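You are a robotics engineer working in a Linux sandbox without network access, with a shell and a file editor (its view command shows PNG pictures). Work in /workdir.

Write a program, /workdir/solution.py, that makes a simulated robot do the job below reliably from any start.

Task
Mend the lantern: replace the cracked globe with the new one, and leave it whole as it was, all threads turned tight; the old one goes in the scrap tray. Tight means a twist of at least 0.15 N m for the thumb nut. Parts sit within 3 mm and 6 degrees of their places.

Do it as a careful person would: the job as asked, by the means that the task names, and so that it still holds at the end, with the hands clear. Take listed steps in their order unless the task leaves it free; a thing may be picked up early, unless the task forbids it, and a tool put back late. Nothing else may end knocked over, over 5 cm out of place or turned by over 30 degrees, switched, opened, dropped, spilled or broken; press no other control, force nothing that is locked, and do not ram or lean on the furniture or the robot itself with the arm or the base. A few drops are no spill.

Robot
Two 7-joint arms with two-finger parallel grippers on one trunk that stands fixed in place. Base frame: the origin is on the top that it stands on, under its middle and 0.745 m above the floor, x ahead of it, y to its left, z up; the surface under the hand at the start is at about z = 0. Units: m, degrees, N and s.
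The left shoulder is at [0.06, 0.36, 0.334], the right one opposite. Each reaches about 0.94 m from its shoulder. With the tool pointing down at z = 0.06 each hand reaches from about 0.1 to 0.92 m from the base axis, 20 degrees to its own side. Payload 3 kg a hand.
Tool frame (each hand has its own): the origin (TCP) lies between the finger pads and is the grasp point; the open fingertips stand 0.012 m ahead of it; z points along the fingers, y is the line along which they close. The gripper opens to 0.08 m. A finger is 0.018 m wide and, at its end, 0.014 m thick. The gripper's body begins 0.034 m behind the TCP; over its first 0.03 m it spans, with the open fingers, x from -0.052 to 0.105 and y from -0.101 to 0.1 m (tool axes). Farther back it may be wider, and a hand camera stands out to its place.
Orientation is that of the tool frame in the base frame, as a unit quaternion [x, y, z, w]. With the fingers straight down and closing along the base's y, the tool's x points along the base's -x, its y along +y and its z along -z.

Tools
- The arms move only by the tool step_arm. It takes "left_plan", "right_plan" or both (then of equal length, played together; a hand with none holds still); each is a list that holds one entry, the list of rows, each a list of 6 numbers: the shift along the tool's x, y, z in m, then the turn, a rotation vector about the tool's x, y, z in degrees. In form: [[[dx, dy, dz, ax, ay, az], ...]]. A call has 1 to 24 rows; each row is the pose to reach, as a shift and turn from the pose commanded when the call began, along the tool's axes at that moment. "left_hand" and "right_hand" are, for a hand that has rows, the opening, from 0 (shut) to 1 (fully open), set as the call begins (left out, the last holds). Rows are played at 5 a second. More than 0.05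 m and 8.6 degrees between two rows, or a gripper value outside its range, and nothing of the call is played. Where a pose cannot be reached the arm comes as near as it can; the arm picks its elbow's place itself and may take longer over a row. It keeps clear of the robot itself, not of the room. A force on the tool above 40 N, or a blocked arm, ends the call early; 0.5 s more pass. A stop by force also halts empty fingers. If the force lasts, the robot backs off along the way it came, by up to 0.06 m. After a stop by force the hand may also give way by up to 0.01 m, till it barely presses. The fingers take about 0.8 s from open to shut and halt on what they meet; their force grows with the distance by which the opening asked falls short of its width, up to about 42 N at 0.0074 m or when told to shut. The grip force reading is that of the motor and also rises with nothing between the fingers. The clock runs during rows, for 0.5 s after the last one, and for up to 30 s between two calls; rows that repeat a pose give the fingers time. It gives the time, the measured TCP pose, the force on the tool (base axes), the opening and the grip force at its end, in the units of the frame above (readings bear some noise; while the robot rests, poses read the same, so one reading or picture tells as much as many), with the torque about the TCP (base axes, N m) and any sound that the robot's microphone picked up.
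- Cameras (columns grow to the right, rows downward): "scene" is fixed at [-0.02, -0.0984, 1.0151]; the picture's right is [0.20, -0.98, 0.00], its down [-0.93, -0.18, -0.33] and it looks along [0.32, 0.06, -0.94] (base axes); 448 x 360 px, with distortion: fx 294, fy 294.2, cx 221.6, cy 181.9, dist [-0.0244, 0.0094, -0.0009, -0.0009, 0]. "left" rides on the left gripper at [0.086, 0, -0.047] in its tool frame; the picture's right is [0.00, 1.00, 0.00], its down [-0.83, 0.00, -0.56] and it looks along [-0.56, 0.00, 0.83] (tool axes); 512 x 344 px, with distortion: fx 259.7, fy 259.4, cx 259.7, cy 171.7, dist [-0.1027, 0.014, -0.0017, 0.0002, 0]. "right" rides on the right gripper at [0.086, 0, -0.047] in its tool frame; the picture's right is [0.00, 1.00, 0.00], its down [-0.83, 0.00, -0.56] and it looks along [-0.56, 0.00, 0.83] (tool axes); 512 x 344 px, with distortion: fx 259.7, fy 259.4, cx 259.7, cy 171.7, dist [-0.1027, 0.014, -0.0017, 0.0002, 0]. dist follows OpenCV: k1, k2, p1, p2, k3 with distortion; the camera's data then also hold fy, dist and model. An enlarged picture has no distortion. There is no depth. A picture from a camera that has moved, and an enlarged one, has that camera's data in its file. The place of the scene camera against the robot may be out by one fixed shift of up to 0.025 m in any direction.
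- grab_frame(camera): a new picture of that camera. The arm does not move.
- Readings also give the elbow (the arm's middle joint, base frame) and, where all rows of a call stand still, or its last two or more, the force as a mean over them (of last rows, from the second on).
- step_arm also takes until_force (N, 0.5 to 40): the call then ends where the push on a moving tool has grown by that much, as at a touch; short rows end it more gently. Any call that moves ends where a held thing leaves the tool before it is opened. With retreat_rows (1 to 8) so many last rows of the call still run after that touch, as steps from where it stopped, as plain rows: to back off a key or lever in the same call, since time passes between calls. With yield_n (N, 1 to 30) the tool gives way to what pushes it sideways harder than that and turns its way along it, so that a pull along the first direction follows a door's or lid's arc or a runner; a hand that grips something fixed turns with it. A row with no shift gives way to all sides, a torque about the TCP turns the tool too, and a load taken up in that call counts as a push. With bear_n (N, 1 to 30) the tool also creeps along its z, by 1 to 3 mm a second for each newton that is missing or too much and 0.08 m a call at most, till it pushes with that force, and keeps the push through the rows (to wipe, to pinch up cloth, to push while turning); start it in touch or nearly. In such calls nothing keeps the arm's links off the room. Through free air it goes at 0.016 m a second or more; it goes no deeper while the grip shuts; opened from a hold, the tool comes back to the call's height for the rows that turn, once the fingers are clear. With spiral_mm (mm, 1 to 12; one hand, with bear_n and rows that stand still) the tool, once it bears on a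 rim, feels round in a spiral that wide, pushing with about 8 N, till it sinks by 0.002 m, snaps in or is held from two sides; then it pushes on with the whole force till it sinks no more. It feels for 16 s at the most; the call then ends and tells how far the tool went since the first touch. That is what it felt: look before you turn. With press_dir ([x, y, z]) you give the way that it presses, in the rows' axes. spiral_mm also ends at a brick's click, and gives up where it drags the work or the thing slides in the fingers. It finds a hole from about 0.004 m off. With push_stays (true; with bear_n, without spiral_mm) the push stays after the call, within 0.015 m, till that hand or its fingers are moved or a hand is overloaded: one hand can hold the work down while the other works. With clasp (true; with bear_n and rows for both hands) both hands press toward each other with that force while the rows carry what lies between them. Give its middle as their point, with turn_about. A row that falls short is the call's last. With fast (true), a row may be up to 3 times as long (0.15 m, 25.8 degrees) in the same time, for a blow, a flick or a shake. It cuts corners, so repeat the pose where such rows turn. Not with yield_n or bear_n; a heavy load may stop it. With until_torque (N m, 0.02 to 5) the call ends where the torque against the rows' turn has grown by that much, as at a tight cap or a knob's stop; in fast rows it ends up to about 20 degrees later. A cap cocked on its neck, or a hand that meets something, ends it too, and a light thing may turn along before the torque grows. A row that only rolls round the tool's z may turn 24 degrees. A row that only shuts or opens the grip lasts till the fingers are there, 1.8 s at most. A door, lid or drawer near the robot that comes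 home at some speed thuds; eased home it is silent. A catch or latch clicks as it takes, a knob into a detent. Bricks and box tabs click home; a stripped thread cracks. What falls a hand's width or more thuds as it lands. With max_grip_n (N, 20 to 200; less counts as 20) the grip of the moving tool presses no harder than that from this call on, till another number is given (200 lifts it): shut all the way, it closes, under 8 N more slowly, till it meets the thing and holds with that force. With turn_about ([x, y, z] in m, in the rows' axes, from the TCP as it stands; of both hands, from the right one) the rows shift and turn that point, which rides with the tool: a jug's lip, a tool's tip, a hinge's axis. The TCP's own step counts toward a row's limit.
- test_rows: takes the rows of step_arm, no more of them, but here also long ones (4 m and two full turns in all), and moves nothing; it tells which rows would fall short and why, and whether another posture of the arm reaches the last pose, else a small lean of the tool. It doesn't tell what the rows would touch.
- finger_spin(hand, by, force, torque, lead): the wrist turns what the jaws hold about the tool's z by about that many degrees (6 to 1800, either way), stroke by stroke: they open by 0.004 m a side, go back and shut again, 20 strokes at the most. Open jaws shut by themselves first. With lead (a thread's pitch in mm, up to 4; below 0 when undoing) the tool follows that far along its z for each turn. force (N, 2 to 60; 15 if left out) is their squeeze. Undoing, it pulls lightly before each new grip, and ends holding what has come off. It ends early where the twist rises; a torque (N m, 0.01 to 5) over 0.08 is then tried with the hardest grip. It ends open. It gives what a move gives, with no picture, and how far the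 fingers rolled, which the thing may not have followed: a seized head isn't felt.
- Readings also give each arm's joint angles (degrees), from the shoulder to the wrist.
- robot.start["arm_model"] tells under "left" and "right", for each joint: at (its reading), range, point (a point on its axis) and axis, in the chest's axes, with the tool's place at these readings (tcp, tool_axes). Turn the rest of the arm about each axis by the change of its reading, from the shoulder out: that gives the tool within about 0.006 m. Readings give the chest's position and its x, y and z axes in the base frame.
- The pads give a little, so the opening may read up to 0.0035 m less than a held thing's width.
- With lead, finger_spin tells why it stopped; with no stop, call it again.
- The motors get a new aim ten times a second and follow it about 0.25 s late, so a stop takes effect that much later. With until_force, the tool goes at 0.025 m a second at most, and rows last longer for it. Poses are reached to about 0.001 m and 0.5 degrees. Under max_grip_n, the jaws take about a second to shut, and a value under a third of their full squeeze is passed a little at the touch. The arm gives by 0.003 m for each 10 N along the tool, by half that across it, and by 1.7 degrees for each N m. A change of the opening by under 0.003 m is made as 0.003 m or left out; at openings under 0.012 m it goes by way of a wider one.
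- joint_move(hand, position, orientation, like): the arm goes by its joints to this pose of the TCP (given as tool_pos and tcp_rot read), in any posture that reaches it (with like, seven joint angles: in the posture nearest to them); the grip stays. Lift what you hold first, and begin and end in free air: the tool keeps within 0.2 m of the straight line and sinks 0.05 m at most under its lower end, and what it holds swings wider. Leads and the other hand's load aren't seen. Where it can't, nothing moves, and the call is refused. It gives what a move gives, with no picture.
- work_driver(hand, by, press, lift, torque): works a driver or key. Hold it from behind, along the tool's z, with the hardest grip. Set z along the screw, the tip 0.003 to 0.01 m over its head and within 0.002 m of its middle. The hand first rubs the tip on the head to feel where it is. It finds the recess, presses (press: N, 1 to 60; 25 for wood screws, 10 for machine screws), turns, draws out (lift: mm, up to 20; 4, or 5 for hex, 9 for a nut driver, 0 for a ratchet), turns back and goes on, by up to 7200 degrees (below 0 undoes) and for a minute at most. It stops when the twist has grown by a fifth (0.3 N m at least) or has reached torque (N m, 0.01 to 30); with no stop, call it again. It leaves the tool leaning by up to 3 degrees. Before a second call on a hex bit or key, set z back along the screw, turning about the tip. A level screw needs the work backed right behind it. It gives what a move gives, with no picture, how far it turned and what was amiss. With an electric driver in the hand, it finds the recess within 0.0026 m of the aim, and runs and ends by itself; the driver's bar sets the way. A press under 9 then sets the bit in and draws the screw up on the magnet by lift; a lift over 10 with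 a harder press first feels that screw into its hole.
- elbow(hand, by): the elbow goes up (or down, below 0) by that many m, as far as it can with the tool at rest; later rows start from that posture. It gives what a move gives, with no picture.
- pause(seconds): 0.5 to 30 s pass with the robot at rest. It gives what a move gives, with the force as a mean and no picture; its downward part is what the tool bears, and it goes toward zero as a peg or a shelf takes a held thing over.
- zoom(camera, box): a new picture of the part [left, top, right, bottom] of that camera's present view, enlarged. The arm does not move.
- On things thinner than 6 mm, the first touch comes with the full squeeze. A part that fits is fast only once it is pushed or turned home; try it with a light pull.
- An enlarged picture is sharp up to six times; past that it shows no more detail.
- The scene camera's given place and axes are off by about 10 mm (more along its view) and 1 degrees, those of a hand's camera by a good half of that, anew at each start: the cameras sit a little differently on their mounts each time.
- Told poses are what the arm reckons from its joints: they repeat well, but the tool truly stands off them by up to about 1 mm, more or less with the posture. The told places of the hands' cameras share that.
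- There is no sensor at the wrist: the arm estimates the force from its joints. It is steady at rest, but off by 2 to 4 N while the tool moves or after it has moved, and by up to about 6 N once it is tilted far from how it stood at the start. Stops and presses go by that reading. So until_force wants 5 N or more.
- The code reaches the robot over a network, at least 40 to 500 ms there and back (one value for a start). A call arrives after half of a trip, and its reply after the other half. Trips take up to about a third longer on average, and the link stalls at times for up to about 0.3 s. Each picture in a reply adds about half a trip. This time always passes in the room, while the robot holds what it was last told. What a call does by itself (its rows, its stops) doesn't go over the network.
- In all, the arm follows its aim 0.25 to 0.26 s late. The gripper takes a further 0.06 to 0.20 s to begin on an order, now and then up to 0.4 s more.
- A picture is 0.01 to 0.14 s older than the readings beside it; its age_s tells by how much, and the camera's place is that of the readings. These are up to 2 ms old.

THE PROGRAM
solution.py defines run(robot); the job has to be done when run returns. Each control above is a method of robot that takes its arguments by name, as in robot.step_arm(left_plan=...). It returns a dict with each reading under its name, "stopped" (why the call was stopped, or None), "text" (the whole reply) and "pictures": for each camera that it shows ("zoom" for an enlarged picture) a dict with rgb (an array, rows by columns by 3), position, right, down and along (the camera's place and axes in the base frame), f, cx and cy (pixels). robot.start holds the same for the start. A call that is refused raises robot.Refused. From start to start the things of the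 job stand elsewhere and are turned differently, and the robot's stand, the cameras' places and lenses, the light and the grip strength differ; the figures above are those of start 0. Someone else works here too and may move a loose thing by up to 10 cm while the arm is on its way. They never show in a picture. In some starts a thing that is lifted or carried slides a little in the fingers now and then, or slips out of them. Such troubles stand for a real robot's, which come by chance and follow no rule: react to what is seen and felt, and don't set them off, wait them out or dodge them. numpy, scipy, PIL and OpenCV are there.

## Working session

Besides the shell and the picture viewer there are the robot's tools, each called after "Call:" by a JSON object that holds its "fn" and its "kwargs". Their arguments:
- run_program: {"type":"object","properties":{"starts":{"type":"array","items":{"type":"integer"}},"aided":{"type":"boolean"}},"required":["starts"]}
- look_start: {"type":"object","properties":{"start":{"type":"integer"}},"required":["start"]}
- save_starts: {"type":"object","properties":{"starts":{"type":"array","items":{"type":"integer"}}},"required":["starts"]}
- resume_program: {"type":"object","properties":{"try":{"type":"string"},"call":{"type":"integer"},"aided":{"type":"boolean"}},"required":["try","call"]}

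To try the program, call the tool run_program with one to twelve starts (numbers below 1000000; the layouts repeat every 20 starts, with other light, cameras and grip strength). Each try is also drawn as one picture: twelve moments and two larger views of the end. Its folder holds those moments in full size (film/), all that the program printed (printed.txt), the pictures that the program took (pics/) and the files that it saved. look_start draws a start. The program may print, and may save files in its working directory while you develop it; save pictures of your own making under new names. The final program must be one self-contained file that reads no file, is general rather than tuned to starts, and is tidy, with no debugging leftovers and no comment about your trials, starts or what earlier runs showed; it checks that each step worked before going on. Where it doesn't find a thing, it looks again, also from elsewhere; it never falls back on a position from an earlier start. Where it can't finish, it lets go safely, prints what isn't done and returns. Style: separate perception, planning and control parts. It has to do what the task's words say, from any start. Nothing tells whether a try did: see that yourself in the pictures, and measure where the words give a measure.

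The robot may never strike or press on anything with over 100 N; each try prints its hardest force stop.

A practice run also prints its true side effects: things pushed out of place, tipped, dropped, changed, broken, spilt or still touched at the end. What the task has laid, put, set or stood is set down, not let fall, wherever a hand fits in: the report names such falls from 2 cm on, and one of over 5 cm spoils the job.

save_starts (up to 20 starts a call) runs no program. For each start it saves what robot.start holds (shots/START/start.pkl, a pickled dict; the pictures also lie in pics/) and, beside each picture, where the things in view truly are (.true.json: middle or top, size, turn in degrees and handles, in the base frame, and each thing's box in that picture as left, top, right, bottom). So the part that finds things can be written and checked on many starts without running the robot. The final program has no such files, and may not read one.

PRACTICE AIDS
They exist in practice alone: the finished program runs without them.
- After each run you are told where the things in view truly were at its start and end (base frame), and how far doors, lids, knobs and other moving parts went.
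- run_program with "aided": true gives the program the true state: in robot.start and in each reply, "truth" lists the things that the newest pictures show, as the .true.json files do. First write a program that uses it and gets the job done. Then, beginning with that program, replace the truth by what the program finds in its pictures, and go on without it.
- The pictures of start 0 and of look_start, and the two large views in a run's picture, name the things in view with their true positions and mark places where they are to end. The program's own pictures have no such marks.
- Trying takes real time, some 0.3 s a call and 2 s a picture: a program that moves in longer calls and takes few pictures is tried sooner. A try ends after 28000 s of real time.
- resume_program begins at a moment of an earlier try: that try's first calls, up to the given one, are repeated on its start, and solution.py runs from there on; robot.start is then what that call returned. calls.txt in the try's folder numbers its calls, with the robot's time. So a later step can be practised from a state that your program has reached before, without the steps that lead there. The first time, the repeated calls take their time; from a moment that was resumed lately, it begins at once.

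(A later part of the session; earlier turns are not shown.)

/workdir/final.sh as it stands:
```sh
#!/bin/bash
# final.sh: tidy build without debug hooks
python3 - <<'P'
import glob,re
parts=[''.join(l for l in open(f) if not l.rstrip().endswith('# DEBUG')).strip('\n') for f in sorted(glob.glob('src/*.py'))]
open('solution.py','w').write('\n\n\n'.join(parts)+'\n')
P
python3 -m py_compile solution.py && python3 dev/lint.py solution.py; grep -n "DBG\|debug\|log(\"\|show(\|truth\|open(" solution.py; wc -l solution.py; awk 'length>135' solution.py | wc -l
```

```bash
cd /workdir; cut -c1-260 runs/061_start424/log.txt
```

```text
   scores [0.65 0.18]
  #4 [1164] lantern? sup 0.73 [ 210.7 -192.7   -1.5] yaw -55.7 tilt 0.9 
calibrate 0.85 [ 0.003   0.0041  0.0013 -0.8688  0.4636  0.2362] [ 0.2114 -0.2036 -0.    ] -55.56550857441019 0.0003054981514819635
calibrate 0.75 [ 0.0026  0.0031  0.0008 -0.9763  0.5501 -0.0046] [ 0.2112 -0.2028 -0.    ] -55.304354627746214 0.0003097757842554333
calibrate 0.86 [ 0.0026  0.0034  0.0009 -0.8746  0.4931  0.0992] [ 0.2111 -0.2028 -0.    ] -55.383014549828374 0.00035124471401182635
  #8 [1186] thumb nut sup 0.41 [445.7 331.5   8.4] yaw -0.0 tilt 0.0 
  #9 [1186] lying sup 0.83 [440.3 334.1  13.3] yaw 4.8 tilt 90.1 
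[0.4473 0.3346 0.0134] -175.26520203472978 1.0
   truth thub nut [0.447, 0.334, 0.013] -86.0 t90 | thub nut [0.238, -0.243, 0.14] -107.0 t0
share 1.0
come over [0.4473 0.3346 0.0259] -85.26520203472978 0.0
  #10 [1207] lying sup 0.77 [440.1 334.   12.9] yaw 5.0 tilt 90.4 
[0.4471 0.3346 0.0129] -174.95805534946555 1.0
   truth thub nut [0.447, 0.334, 0.013] -86.0 t90 | thub nut [0.238, -0.243, 0.14] -107.0 t0
share 1.0
   truth thub nut [0.447, 0.334, 0.013] -86.0 t90 | thub nut [0.238, -0.243, 0.14] -107.0 t0
  #11 [1224] thumb nut sup 0.89 [470.9 336.3  13.7] yaw 0.0 tilt 0.0 
boss 0.00523411
tipped [0.4709 0.3363 0.0137] True None
   truth thub nut [0.47, 0.336, 0.007] -40.0 t0 | thub nut [0.238, -0.243, 0.14] -107.0 t0
grip thumb nut [0.4709 0.3363] (np.float64(-15.0), 0.0)
  #13 [1242] thumb nut sup 0.86 [470.2 336.5  14.1] yaw -0.0 tilt 0.0 
gripped 0.0238 [2.4 1.9 3.2] 1249.1
pull thumb nut [-0.3 -0.6 -2.6] 0.0238
pull thumb nut [ 0.  -1.1 -4. ] 0.0238
FETCHED 0 True 1254.5
  #14 [1258] held thumb nut sup 0.98 [428.5 143.7 198.5] yaw -74.6 tilt 0.5 in hand [0.  0.1 1.3] pitch 0.8 gap 0.0238
spot [0.43  0.144] -90.0 1.0
  ~[1267.7] l [0.43   0.1444 0.1182] yaw -90 err [ 0.   0.3 37.5] F [2.1, 0.2, 1.8] Tz -0.22 gap 0.0 q7 -58.2 stopped in row 9 (left hand): the held thing left the tool; the commanded pose is now the measured one {'heard': 'thud'}
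TROUBLE the thumb nut slipped out of the fingers 1267.7 
   truth lan base [0.211, -0.203, 0.071] -56.0 t0 | newglobe [0.211, -0.203, 0.09] 106.0 t0 | lan hood [0.211, -0.202, 0.143] -55.0 t0 | thub nut [0.43, 0.144, 0.007] -94.0 t0 | thub nut [0.238, -0.243, 0.14] -107.0 t0 | craglobe [0.309, -0.391, 0.042] -120.0 
  #15 [1274] thumb nut sup 0.89 [430.1 143.7  13.3] yaw -75.1 tilt 0.0 
boss 0.0054372665
  #17 [1276] thumb nut sup 0.88 [430.  143.8  13.3] yaw -75.1 tilt 0.0 
boss 0.005642521
  #19 [1293] thumb nut sup 0.82 [429.9 144.9  14. ] yaw -75.1 tilt 0.2 
gripped 0.0238 [0.9 0.9 3.3] 1300.0
pull thumb nut [ 0.6 -1.7 -2.2] 0.0238
pull thumb nut [ 0.4 -1.2 -1.9] 0.0238
  ~[1305.2] l [0.4298 0.1455 0.1935] yaw -90 err [ 0.1  0.9 -9.6] F [1.2, 1.5, 0.5] Tz -0.35 gap 0.0 q7 -93.2 stopped in row 6 (left hand): the held thing left the tool; the commanded pose is now the measured one {'heard': 'thud'}
test trouble the thumb nut slipped out of the fingers
  #20 [1311] thumb nut sup 0.36 [405.5 153.4  15.7] yaw -75.6 tilt 0.0 
  #21 [1311] lying sup 0.41 [402.7 150.1  12.9] yaw -91.7 tilt 89.9 
[0.4029 0.1571 0.0129] -91.75585069622463 1.0
   truth thub nut [0.403, 0.15, 0.007] -76.0 t180 | thub nut [0.238, -0.243, 0.14] -107.0 t0
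share 1.0
   scores [0.66 0.58 0.33 0.33]
  #25 [1329] thumb nut sup 0.81 [402.9 149.7  10.1] yaw -75.6 tilt 0.0 
boss 0.042589027
  #27 [1332] thumb nut sup 0.79 [403.  149.6  10.1] yaw -75.6 tilt 0.0 
boss 0.047375023
  #30 [1347] lantern? sup 0.87 [ 202.7 -198.7   -6.5] yaw -55.1 tilt 0.6 
calibrate 0.88 [-0.0116  0.0014 -0.0068 -0.9221 -0.297   0.0453] [ 0.2154 -0.1958 -0.    ] -54.614578019804426 0.00011409128966375497
calibrate 0.71 [-0.0098 -0.0044 -0.0109 -1.019  -0.2816  0.5494] [ 0.2122 -0.202  -0.    ] -55.10203190087493 0.0002561223884942046
calibrate 0.75 [-0.0091 -0.0053 -0.0114 -1.0533 -0.4234  0.686 ] [ 0.2118 -0.2026 -0.    ] -55.110366613829896 0.00032082367266123826
grip thumb nut [0.403  0.1496] (np.float64(105.0), 0.0)
  #34 [1379] thumb nut sup 0.84 [403.2 150.3   9.9] yaw -75.6 tilt 0.2 
  ~[1384.8] r [0.403  0.1495 0.0273] yaw 105 err [-0.2 -0.8 12.9] F [1.4, -1.0, 1.8] Tz 0.03 gap 0.0357 q7 -31.1 stopped in row 7 (right hand): the force on the tool passed its limit at 40 N (the readings are from after the 
TROUBLE something is in the way of the right hand 1384.8 
   truth lan base [0.211, -0.203, 0.071] -56.0 t0 | newglobe [0.211, -0.203, 0.09] 106.0 t0 | lan hood [0.211, -0.202, 0.143] -55.0 t0 | thub nut [0.403, 0.15, 0.007] -76.0 t180 | thub nut [0.238, -0.243, 0.14] -107.0 t0 | craglobe [0.309, -0.391, 0.042] -120.
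  #35 [1405] thumb nut sup 0.78 [402.7 149.6  10. ] yaw -75.6 tilt 0.0 
boss 0.043157715
grip thumb nut [0.4027 0.1496] (np.float64(-120.0), 0.0)
  #37 [1423] thumb nut sup 0.75 [402.7 150.3  10.3] yaw -75.6 tilt 0.1 
  ~[1427.1] l [0.4035 0.1499 0.0273] yaw -120 err [ 0.8 -0.4 12.5] F [3.3, -0.1, 1.6] Tz -0.17 gap 0.036 q7 -87.8 stopped in row 8 (left hand): the force on the tool changed by as much as was asked; the commanded pose now li 
  ~[1428.3] l [0.4035 0.15   0.0272] yaw -120 err [ 0.8 -0.3 12.4] F [2.6, -0.6, 2.7] Tz -0.21 gap 0.0362 q7 -87.7 stopped in row 3 (left hand): the force on the tool changed by as much as was asked; the commanded pose now li 
TROUBLE something is in the way of the left hand 1428.3 
   truth lan base [0.211, -0.203, 0.071] -56.0 t0 | newglobe [0.211, -0.203, 0.09] 106.0 t0 | lan hood [0.211, -0.202, 0.143] -55.0 t0 | thub nut [0.403, 0.15, 0.007] -76.0 t180 | thub nut [0.238, -0.243, 0.14] -107.0 t0 | craglobe [0.309, -0.391, 0.042] -120.
  #38 [1436] thumb nut sup 0.77 [402.9 149.7  10. ] yaw -75.6 tilt 0.0 
boss 0.045799203
grip thumb nut [0.4029 0.1497] (np.float64(-15.0), 0.0)
  #40 [1455] thumb nut sup 0.62 [402.7 150.4  10.2] yaw -75.6 tilt 0.1 
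gripped 0.024 [3.4 0.1 2.5] 1464.1
pull thumb nut [-1.4  0.4 -2.1] 0.024
pull thumb nut [-1.4  0.5 -2.4] 0.024
gripped 0.024 [-3.7 -2.5  2.2] 1491.1
hand over True 0.024 [-3.7 -2.5  2.2] [0.0008 0.0006 0.0004]
   truth thub nut [0.455, 0.044, 0.47] 2.0 t89 | thub nut [0.238, -0.243, 0.14] -107.0 t0
  #41 [1516] held thumb nut sup 0.99 [463.9 176.2 198.5] yaw -119.3 tilt 1.1 in hand [ 0.6 -0.8  0.5] pitch 0.7 gap 0.024
spot [0.462 0.176] 90.0 1.0
  ~[1539.2] r [0.4613 0.1771 0.014 ] yaw 90 err [-0.1  0.5  4.5] F [0.4, -1.2, 2.1] Tz 0.1 gap 0.024 q7 -22.5 stopped in row 22 (right hand): the force on the tool changed by as much as was asked; the commanded pose now  
  #42 [1539] held thumb nut sup 1.00 [462.1 175.9  13.8] yaw -119.9 tilt 0.5 in hand [ 1.2 -0.9  0.2] pitch 0.5 gap 0.024
down thumb nut True -0.2 [ 0.4 -1.2  2.1]
  #43 [1543] thumb nut sup 0.78 [461.9 175.8  14.1] yaw -119.9 tilt 0.1 
  #44 [1560] thumb nut sup 0.87 [461.4 177.2  14.3] yaw -119.9 tilt 0.0 
grip thumb nut [0.4614 0.1772] (np.float64(75.0), 0.0)
  #45 [1576] thumb nut sup 0.27 [462.6 176.1  12.8] yaw -119.9 tilt 0.0 
TROUBLE the thumb nut is not where it just was 1576.0 
   truth lan base [0.211, -0.203, 0.071] -56.0 t0 | newglobe [0.211, -0.203, 0.09] 106.0 t0 | lan hood [0.211, -0.202, 0.143] -55.0 t0 | thub nut [0.43, 0.122, 0.007] -116.0 t0 | thub nut [0.238, -0.243, 0.14] -107.0 t0 | craglobe [0.309, -0.391, 0.042] -120.0
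  #46 [1583] thumb nut sup 0.31 [465.1 185.7  15.6] yaw -119.9 tilt 0.0 
  #47 [1583] lying sup 0.38 [464.5 178.4  14. ] yaw 22.0 tilt 90.0 
[0.471 0.181 0.014] -157.70881058362934 0.0
   truth thub nut [0.43, 0.122, 0.007] -116.0 t0 | thub nut [0.238, -0.243, 0.14] -107.0 t0
share 0.0
   scores [0.73 0.56 0.5  0.5  0.48 0.35]
  #51 [1605] thumb nut sup 0.29 [ 205.4 -276.    16. ] yaw -119.9 tilt 0.0 
  #52 [1605] lying sup 0.48 [ 219.4 -271.1   13.1] yaw 95.7 tilt 90.7 
[ 0.2188 -0.2641  0.0132] -84.36430661990103 0.0
   truth thub nut [0.43, 0.122, 0.007] -116.0 t0 | thub nut [0.238, -0.243, 0.14] -107.0 t0
share 0.0
   test [ 0.22 -0.36  0.2   0.    0.  ] left hand would fall short: row 2 (row 2: the arm would meet the other arm; short by 0.008 m and 0.0 degrees; no clear posture reaches the last pose from here; it does with the tool turned by [-11.0, 
  #53 [1618] thumb nut sup 0.29 [ 208.5 -364.7   13.4] yaw -119.9 tilt 0.0 
  #54 [1618] lying sup 0.44 [ 218.3 -348.2   14.7] yaw 146.3 tilt 90.0 
[ 0.2242 -0.3519  0.0147] 147.8764292436443 0.0
   truth thub nut [0.43, 0.122, 0.007] -116.0 t0 | thub nut [0.238, -0.243, 0.14] -107.0 t0
share 0.0
   test [ 0.216 -0.364  0.2    0.     0.   ] left hand would fall short: row 2 (row 2: the arm would meet the other arm; short by 0.001 m and 8.0 degrees; no clear posture reaches the last pose from here; it does with the tool turned by [-15.0, 
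  #55 [1627] thumb nut sup 0.31 [ 207.1 -369.8   15.1] yaw -119.9 tilt 0.0 
  #56 [1627] lying sup 0.44 [ 234.  -379.2   15.8] yaw 4.1 tilt 89.8 
[ 0.227  -0.3797  0.0158] 3.8784548773360603 0.0
   truth thub nut [0.43, 0.122, 0.007] -116.0 t0 | thub nut [0.238, -0.243, 0.14] -107.0 t0
share 0.0
   test [ 0.3109 -0.4311  0.2    30.      0.    ] left hand would fall short: row 2 (row 2: the arm is stretched; short by 0.036 m and 19.0 degrees; no clear posture reaches the last pose from here; it does with the tool turned by [-26.0, -15.0, 0.0]
   test [ 0.3107 -0.4311  0.2     0.      0.    ] left hand would fall short: row 2 (row 2: the arm is stretched; short by 0.036 m and 10.0 degrees; no clear posture reaches the last pose from here; it does with the tool turned by [-30.0, 0.0, 0.0] d
   test [  0.3081  -0.432    0.2    -30.       0.    ] left hand would fall short: row 2 (row 2: the arm is stretched; short by 0.036 m and 0.0 degrees; no clear posture reaches the last pose from here; it does with the tool turned by [-29.0, -8.0, 0.0] d
   test [  0.3038  -0.4333   0.2    -60.       0.    ] left hand would fall short: row 2 (row 2: the arm is stretched; short by 0.035 m and 10.0 degrees; no clear posture reaches the last pose from here; it does with the tool turned by [-26.0, -15.0, 0.0]
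   test [  0.299   -0.4347   0.2    -90.       0.    ] left hand would fall short: row 2 (row 2: the arm is stretched; short by 0.034 m and 19.0 degrees; no clear posture reaches the last pose from here; it does with the tool turned by [-21.0, -21.0, 0.0]
   test [   0.2949   -0.436     0.2    -120.        0.    ] left hand would fall short: row 2 (row 2: the arm is stretched; short by 0.034 m and 29.0 degrees; no clear posture reaches the last pose from here; it does with the tool turned by [-29.0, -8.0, 0.0] 
   test [   0.2926   -0.4367    0.2    -150.        0.    ] left hand would fall short: row 1, 2 (row 1: the arm would meet the other arm; short by 0.036 m and 42.0 degrees; no clear posture reaches the last pose from here; it does with the tool turned by [-26
   test [   0.2927   -0.4366    0.2    -180.        0.    ] left hand would fall short: row 1, 2 (row 1: the arm would meet the other arm; short by 0.042 m and 61.0 degrees; no clear posture reaches the last pose from here; it does with the tool turned by [-21
   test [   0.2952   -0.4359    0.2    -210.        0.    ] left hand would fall short: row 1, 2 (row 1: the arm would meet the other arm; short by 0.045 m and 78.0 degrees; no clear posture reaches the last pose from here; it does with the tool turned by [-29
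   test [   0.2996   -0.4346    0.2    -240.        0.    ] left hand would fall short: row 1, 2 (row 1: the arm would meet the other arm; short by 0.048 m and 94.0 degrees; no clear posture reaches the last pose from here; it does with the tool turned by [-26
  #57 [1643] thumb nut sup 0.86 [429.8 123.1  14. ] yaw -119.9 tilt 0.0 
  #58 [1645] thumb nut sup 0.89 [429.8 123.   14.3] yaw -119.9 tilt 0.0 
grip thumb nut [0.4298 0.123 ] (np.float64(45.0), 0.0)
  #59 [1662] thumb nut sup 0.84 [429.2 122.3  13.9] yaw -119.9 tilt 0.1 
gripped 0.0237 [ 0.8 -0.2  4.1] 1669.0
pull thumb nut [ 0.  -0.4 -3.5] 0.0237
pull thumb nut [ 0.8 -1.  -3. ] 0.0237
FETCHED 1 True 1674.6
  #60 [1679] held thumb nut sup 1.00 [446.8 208.  199.1] yaw 135.2 tilt 0.4 in hand [-0.9  0.   1.5] pitch 0.1 gap 0.0237
spot [0.446 0.208] -60.0 1.0
  ~[1701.7] l [0.4447 0.2088 0.0153] yaw -60 err [-0.4 -0.1  4.8] F [1.4, -0.3, 1.8] Tz -0.09 gap 0.0237 q7 -24.5 stopped in row 19 (left hand): the force on the tool changed by as much as was asked; the commanded pose now l 
  #61 [1702] held thumb nut sup 1.00 [444.8 208.7  14.3] yaw 134.7 tilt 0.3 in hand [-0.1  0.1  1. ] pitch 0.1 gap 0.0237
down thumb nut True 0.3 [ 1.4 -0.3  1.8]
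  #62 [1706] thumb nut sup 0.87 [445.5 208.5  14.1] yaw 134.7 tilt 0.0 
  #63 [1709] thumb nut sup 0.88 [445.9 207.8  13.6] yaw 134.7 tilt 0.0 
  #64 [1726] thumb nut sup 0.87 [445.2 208.7  14. ] yaw 134.7 tilt 0.1 
gripped 0.0235 [1.  0.1 2.8] 1735.2
pull thumb nut [-0.1  0.3 -2.6] 0.0235
pull thumb nut [-0.7  0.8 -2.4] 0.0235
   test [   0.241     0.1041    0.044  -242.9066   62.    ] left hand would fall short: row 2, 3, 4, 5, 6, 7, 8, 9, 10, 11, 12, 13, 14, 15, 16, 17, 18, 19 (row 2: the arm would meet the robot's body; short by 0.087 m and 81.0 degrees; no clear posture reaches 
  ~[1743.0] l [0.4333 0.2349 0.2033] yaw -181 err [ 26.7 -52.7  -0. ] F [2.6, -0.7, 1.1] Tz -0.17 gap 0.0 q7 -75.2 stopped in row 7 (left hand): the held thing left the tool; the commanded pose is now the measured one {'heard': 'thud'}
test trouble the thumb nut slipped out of the fingers
  #65 [1749] thumb nut sup 0.29 [444.5 234.6  10.1] yaw 97.4 tilt 0.0 
  #66 [1749] lying sup 0.40 [434.1 255.   16.1] yaw 30.3 tilt 90.1 
[0.4401 0.2586 0.0161] -149.63109053934858 0.0
   truth thub nut [0.406, 0.397, 0.007] -66.0 t180 | thub nut [0.238, -0.243, 0.14] -107.0 t0
share 0.0
   scores [0.9  0.6  0.5  0.5  0.44]
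  #70 [1769] thumb nut sup 0.81 [406.7 396.9   9.5] yaw 97.4 tilt 0.0 
boss 0.043514807
  #72 [1771] thumb nut sup 0.77 [406.5 397.3   9.6] yaw 97.4 tilt 0.0 
boss 0.0451121
grip thumb nut [0.4065 0.3973] (np.float64(-30.0), 0.0)
  #74 [1788] thumb nut sup 0.81 [406.  397.5  10.1] yaw 97.4 tilt 0.1 
gripped 0.0238 [1.4 1.3 4. ] 1797.6
pull thumb nut [-0.5 -0.5 -3.6] 0.0238
pull thumb nut [-0.9 -1.4 -4.9] 0.0238
  ~[1802.4] l [0.4057 0.3972 0.1234] yaw -30 err [ -0.3  -0.  -76.6] F [1.9, 0.8, 1.5] Tz -0.15 gap 0.0 q7 -38.1 stopped in row 4 (left hand): the held thing left the tool; the commanded pose is now the measured one 
TROUBLE the thumb nut slipped out of the fingers 1802.4 
   truth lan base [0.211, -0.203, 0.071] -56.0 t0 | newglobe [0.211, -0.203, 0.09] 106.0 t0 | lan hood [0.211, -0.202, 0.143] -55.0 t0 | thub nut [0.407, 0.395, 0.007] -71.0 t180 | thub nut [0.238, -0.243, 0.14] -107.0 t0 | craglobe [0.309, -0.391, 0.042] -120
  #75 [1808] thumb nut sup 0.84 [407.4 394.2   9.9] yaw 97.4 tilt 0.0 
boss 0.041484702
grip thumb nut [0.4074 0.3942] (np.float64(-75.0), 0.0)
  #77 [1826] thumb nut sup 0.84 [407.1 394.7  10. ] yaw 97.4 tilt 0.1 
gripped 0.0238 [2.2 0.  2.2] 1836.8
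pull thumb nut [ 0.1  0.3 -1.4] 0.0238
pull thumb nut [-0.3 -0.2 -1.9] 0.0238
gripped 0.024 [-1.2 -1.8  1.9] 1863.3
hand over True 0.024 [-1.2 -1.8  1.9] [0.0006 0.     0.0008]
   truth thub nut [0.456, 0.043, 0.47] 1.0 t90 | thub nut [0.238, -0.243, 0.14] -107.0 t0
  #78 [1888] held thumb nut sup 0.94 [430.4 111.4 198.9] yaw -22.2 tilt 0.6 in hand [ 1.2 -0.7  1.2] pitch 0.4 gap 0.024
spot [0.43  0.112] 60.0 1.0
  ~[1910.8] r [0.4298 0.1132 0.0148] yaw 60 err [-0.3 -0.1  4.6] F [-0.3, -1.2, 2.2] Tz 0.15 gap 0.024 q7 6.4 stopped in row 22 (right hand): the force on the tool changed by as much as was asked; the commanded pose now  
  #79 [1911] held thumb nut sup 1.00 [429.6 111.3  13.9] yaw -21.8 tilt 0.5 in hand [ 1.7 -0.8  0.9] pitch 0.3 gap 0.024
down thumb nut True -0.1 [-0.3 -1.2  2.2]
  #80 [1915] thumb nut sup 0.85 [429.2 112.2  14.2] yaw -21.8 tilt 0.1 
  #81 [1931] thumb nut sup 0.90 [428.6 114.3  14.1] yaw -21.8 tilt 0.0 
grip thumb nut [0.4286 0.1143] (np.float64(60.0), 0.0)
  #82 [1948] thumb nut sup 0.77 [429.3 112.7  14. ] yaw -21.8 tilt 0.1 
gripped 0.024 [0.7 0.4 2.6] 1954.9
pull thumb nut [ 0.6  0.6 -1.4] 0.024
pull thumb nut [ 0.   0.6 -1.1] 0.024
  ~[1959.9] l [0.4293 0.1129 0.1512] yaw 60 err [ -0.2   0.1 -48.8] F [0.7, -0.4, 0.9] Tz -0.15 gap 0.0 q7 94.1 stopped in row 5 (left hand): the held thing left the tool; the commanded pose is now the measured one {'heard': 'thud'}
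TROUBLE the thumb nut slipped out of the fingers 1959.9 
   truth lan base [0.211, -0.203, 0.071] -56.0 t0 | newglobe [0.211, -0.203, 0.09] 106.0 t0 | lan hood [0.211, -0.202, 0.143] -55.0 t0 | thub nut [0.431, 0.112, 0.007] 121.0 t0 | thub nut [0.238, -0.243, 0.14] -107.0 t0 | craglobe [0.309, -0.391, 0.042] -120.0
  #83 [1970] thumb nut sup 0.84 [430.4 112.   13.3] yaw -21.7 tilt 0.0 
boss 0.0057189097
grip thumb nut [0.4304 0.112 ] (np.float64(-75.0), 0.0)
  #85 [1987] thumb nut sup 0.91 [430.6 112.9  14. ] yaw -21.7 tilt 0.1 
gripped 0.0235 [1.2 2.5 3. ] 1994.3
pull thumb nut [ 1.   0.6 -2.9] 0.0235
pull thumb nut [ 0.6 -0.4 -2.4] 0.0235
FETCHED 2 True 1999.8
  #86 [2002] held thumb nut sup 1.00 [445.8 207.6 198.9] yaw -6.9 tilt 0.2 in hand [-0.8  0.   1.5] pitch -0.0 gap 0.0235
spot [0.446 0.208] -60.0 1.0
  ~[2025.0] l [0.4463 0.2087 0.015 ] yaw -60 err [ 0.1 -0.3  4.5] F [0.6, 0.0, 2.2] Tz -0.05 gap 0.0235 q7 -39.9 stopped in row 21 (left hand): the force on the tool changed by as much as was asked; the commanded pose now l 
  #87 [2025] held thumb nut sup 1.00 [446.4 208.6  14. ] yaw -6.4 tilt 0.1 in hand [-0.2  0.1  1. ] pitch -0.1 gap 0.0235
down thumb nut True -0.0 [0.6 0.  2.2]
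  #88 [2029] thumb nut sup 0.88 [446.7 208.4  13.9] yaw -6.4 tilt 0.1 
  #89 [2032] thumb nut sup 0.89 [447.3 207.2  13.3] yaw -6.4 tilt 0.0 
  #90 [2049] thumb nut sup 0.91 [446.9 208.5  14. ] yaw -6.4 tilt 0.1 
gripped 0.0235 [1.7 2.2 1.8] 2057.2
pull thumb nut [ 0.8  0.  -2.3] 0.0235
pull thumb nut [ 0.7 -0.6 -2. ] 0.0235
  ~[2088.9] l [0.4259 0.2721 0.0312] yaw -115 err [-0.1  0.1 14.1] F [-1.2, 0.5, 9.9] Tz -0.34 gap 0.0235 q7 -8.6 stopped in row 6 (left hand): the force on the tool changed by as much as was asked; the commanded pose now li 
release at [0.4259 0.2721 0.0312]
DROPPED [0.4257 0.2721]
```

View /workdir/runs/061_start424/film.png

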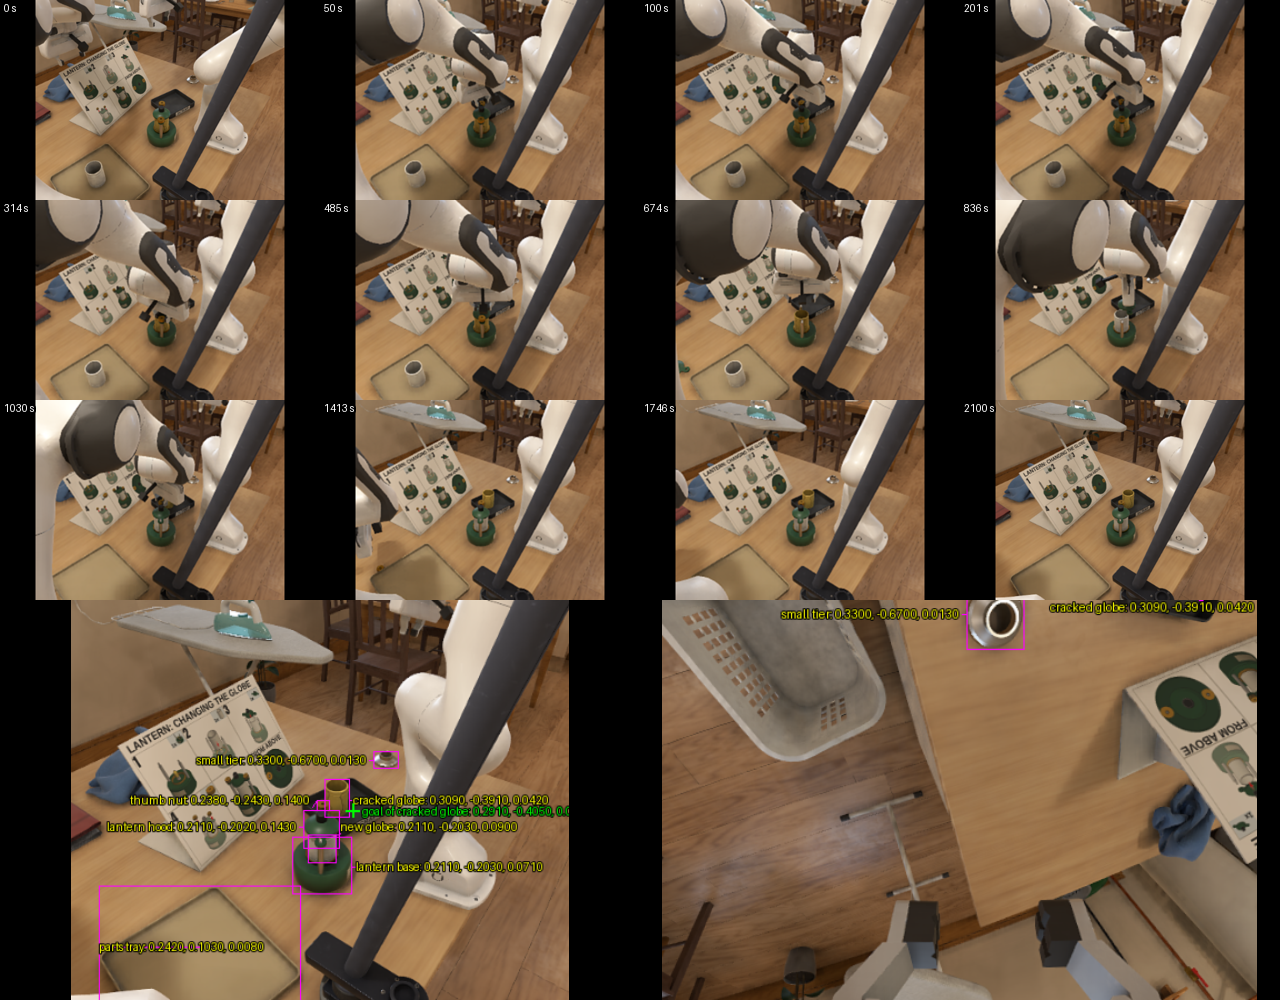

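```bash
cd /workdir; ./final.sh; python3 -m pyflakes solution.py 2>/dev/null | head; diff <(cat proven_053.py) solution.py | grep -c '^[<>]'; sed -n 1,120p solution.py
```

```text
unused local side in __init__
unused local x in model
unused local top in model
unused local middle in sight_lying
unused local shape in sight_lying
unused local end in sight_lying
unused local ends in lying_grips
unused local others in likely_places
unused local square in come_over
attr? self CELL 543
attr? self CELL 600
attr? self CELL 611
attr? found append 651
attr? found append 680
attr? found append 314
attr? self SPREAD 384
attr? found append 1165
attr? self CELL 531
attr? self CELL 531
attr? found append 582
attr? found append 834
attr? self CELL 615
attr? self CELL 543
attr? self CELL 543
attr? self CELL 550
attr? self CELL 580
attr? self CELL 582
attr? self CELL 597
1954 solution.py
0
167
"""Change the globe of a lantern with two arms and their hand cameras.

Parts: measures of the things, perception, planning, control, and the job itself.
Lengths are in metres and angles in degrees, in the robot's base frame.
"""
import itertools
import math
from typing import NamedTuple

import cv2
import numpy as np
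from scipy import ndimage
from scipy.optimize import least_squares
from scipy.spatial.transform import Rotation

# ======================================================================================
# Measures of the things
# ======================================================================================

POSTS = (0.048, -0.048)             # where the two posts stand, along the lantern's x axis
TANK_RADIUS, TANK_TOP, STUD_TOP = 0.06, 0.052, 0.141
NUT_RADIUS, NUT_BORE, NUT_BOSS, NUT_WHEEL, NUT_HEIGHT = 0.01253, 0.00325, 0.0065, 0.010, 0.014
NUT_TOP = 0.146                     # top of a tight nut
THREAD_PITCH, THREAD_LENGTH = 0.001, 0.006
TIGHT = 0.15                        # N m
DOME_RADIUS, KNOB_RADIUS, HOOD_HEIGHT, HOOD_TOP = 0.034, 0.0109, 0.041, 0.163
EAR_THICKNESS = 0.005
HOOD_SLANT = 51.5                   # of the underside of a hood that lies on its knob and its rim
GLOBE_RADIUS, GLOBE_BORE, GLOBE_HEIGHT, GLOBE_TOP = 0.028, 0.0246, 0.075, 0.127
SCRAP_SIZE, SCRAP_RIM, TRAY_FLOOR = np.array([0.17, 0.15]), 0.03, 0.004
STAND_TOP, STAND_LEAN = 0.265, 0.3  # of the leaflet's stand, whose face leans away from the robot

# A finger as blocks between cross sections: (tool z, half width, span outward from the pad).
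FINGER_PARTS = [[(0.013, 0.010, (-0.0005, 0.011)), (-0.009, 0.011, (-0.0005, 0.017))],
                [(-0.007, 0.011, (0.003, 0.017)), (-0.034, 0.012, (0.008, 0.028))]]

FINGERTIP, PALM = 0.012, 0.034      # ahead of the TCP and behind it

UP = np.array([0.0, 0.0, 1.0])


class Trouble(Exception):
    """A step did not work."""


class Slip(Trouble):
    """A part has left the fingers."""


def at(xy, z):
    return np.array([xy[0], xy[1], z], float)


def heading(angle):
    return np.array([math.cos(math.radians(angle)), math.sin(math.radians(angle))])


def bearing(vector):
    return math.degrees(math.atan2(vector[1], vector[0]))


def length(vector):
    return float(np.linalg.norm(vector))


def limited(vector, most):
    return vector * min(1.0, most / (length(vector) + 1e-12))


def wrap(angle, period=360.0):
    return (angle + period / 2) % period - period / 2


def rotation(vector):
    return Rotation.from_rotvec(vector, degrees=True).as_matrix()


def tool_axes(yaw, pitch=0.0):
    """Fingers down. At yaw 0 the camera rides on the -x side; pitch swings the fingers to that side."""
    return rotation([0, 0, yaw]) @ np.diag([-1.0, 1.0, -1.0]) @ rotation([0, pitch, 0])


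class Pose(NamedTuple):
    position: np.ndarray
    axes: np.ndarray

    def __matmul__(self, other):
        return Pose(self.carry(other.position), self.axes @ other.axes)

    def carry(self, points):
        return self.position + np.asarray(points) @ self.axes.T

    def inverse(self):
        return Pose(-self.position @ self.axes, self.axes.T)

    def changed(self, change, frame):
        """Shifted along the axes of a frame, and turned about them."""
        return Pose(self.position + frame @ change[:3], rotation(frame @ change[3:]) @ self.axes)

    @property
    def yaw(self):
        return bearing(self.axes[:, 0])

    @property
    def tilt(self):
        return math.degrees(math.acos(min(1.0, self.axes[2, 2])))


def upright(position, yaw=0.0):
    return Pose(np.array(position, float), rotation([0, 0, yaw]))


def circle(centre, radius):
    return centre + radius * np.array([at(heading(angle), 0) for angle in range(0, 360, 15)])


# ======================================================================================
# Perception
# ======================================================================================
```

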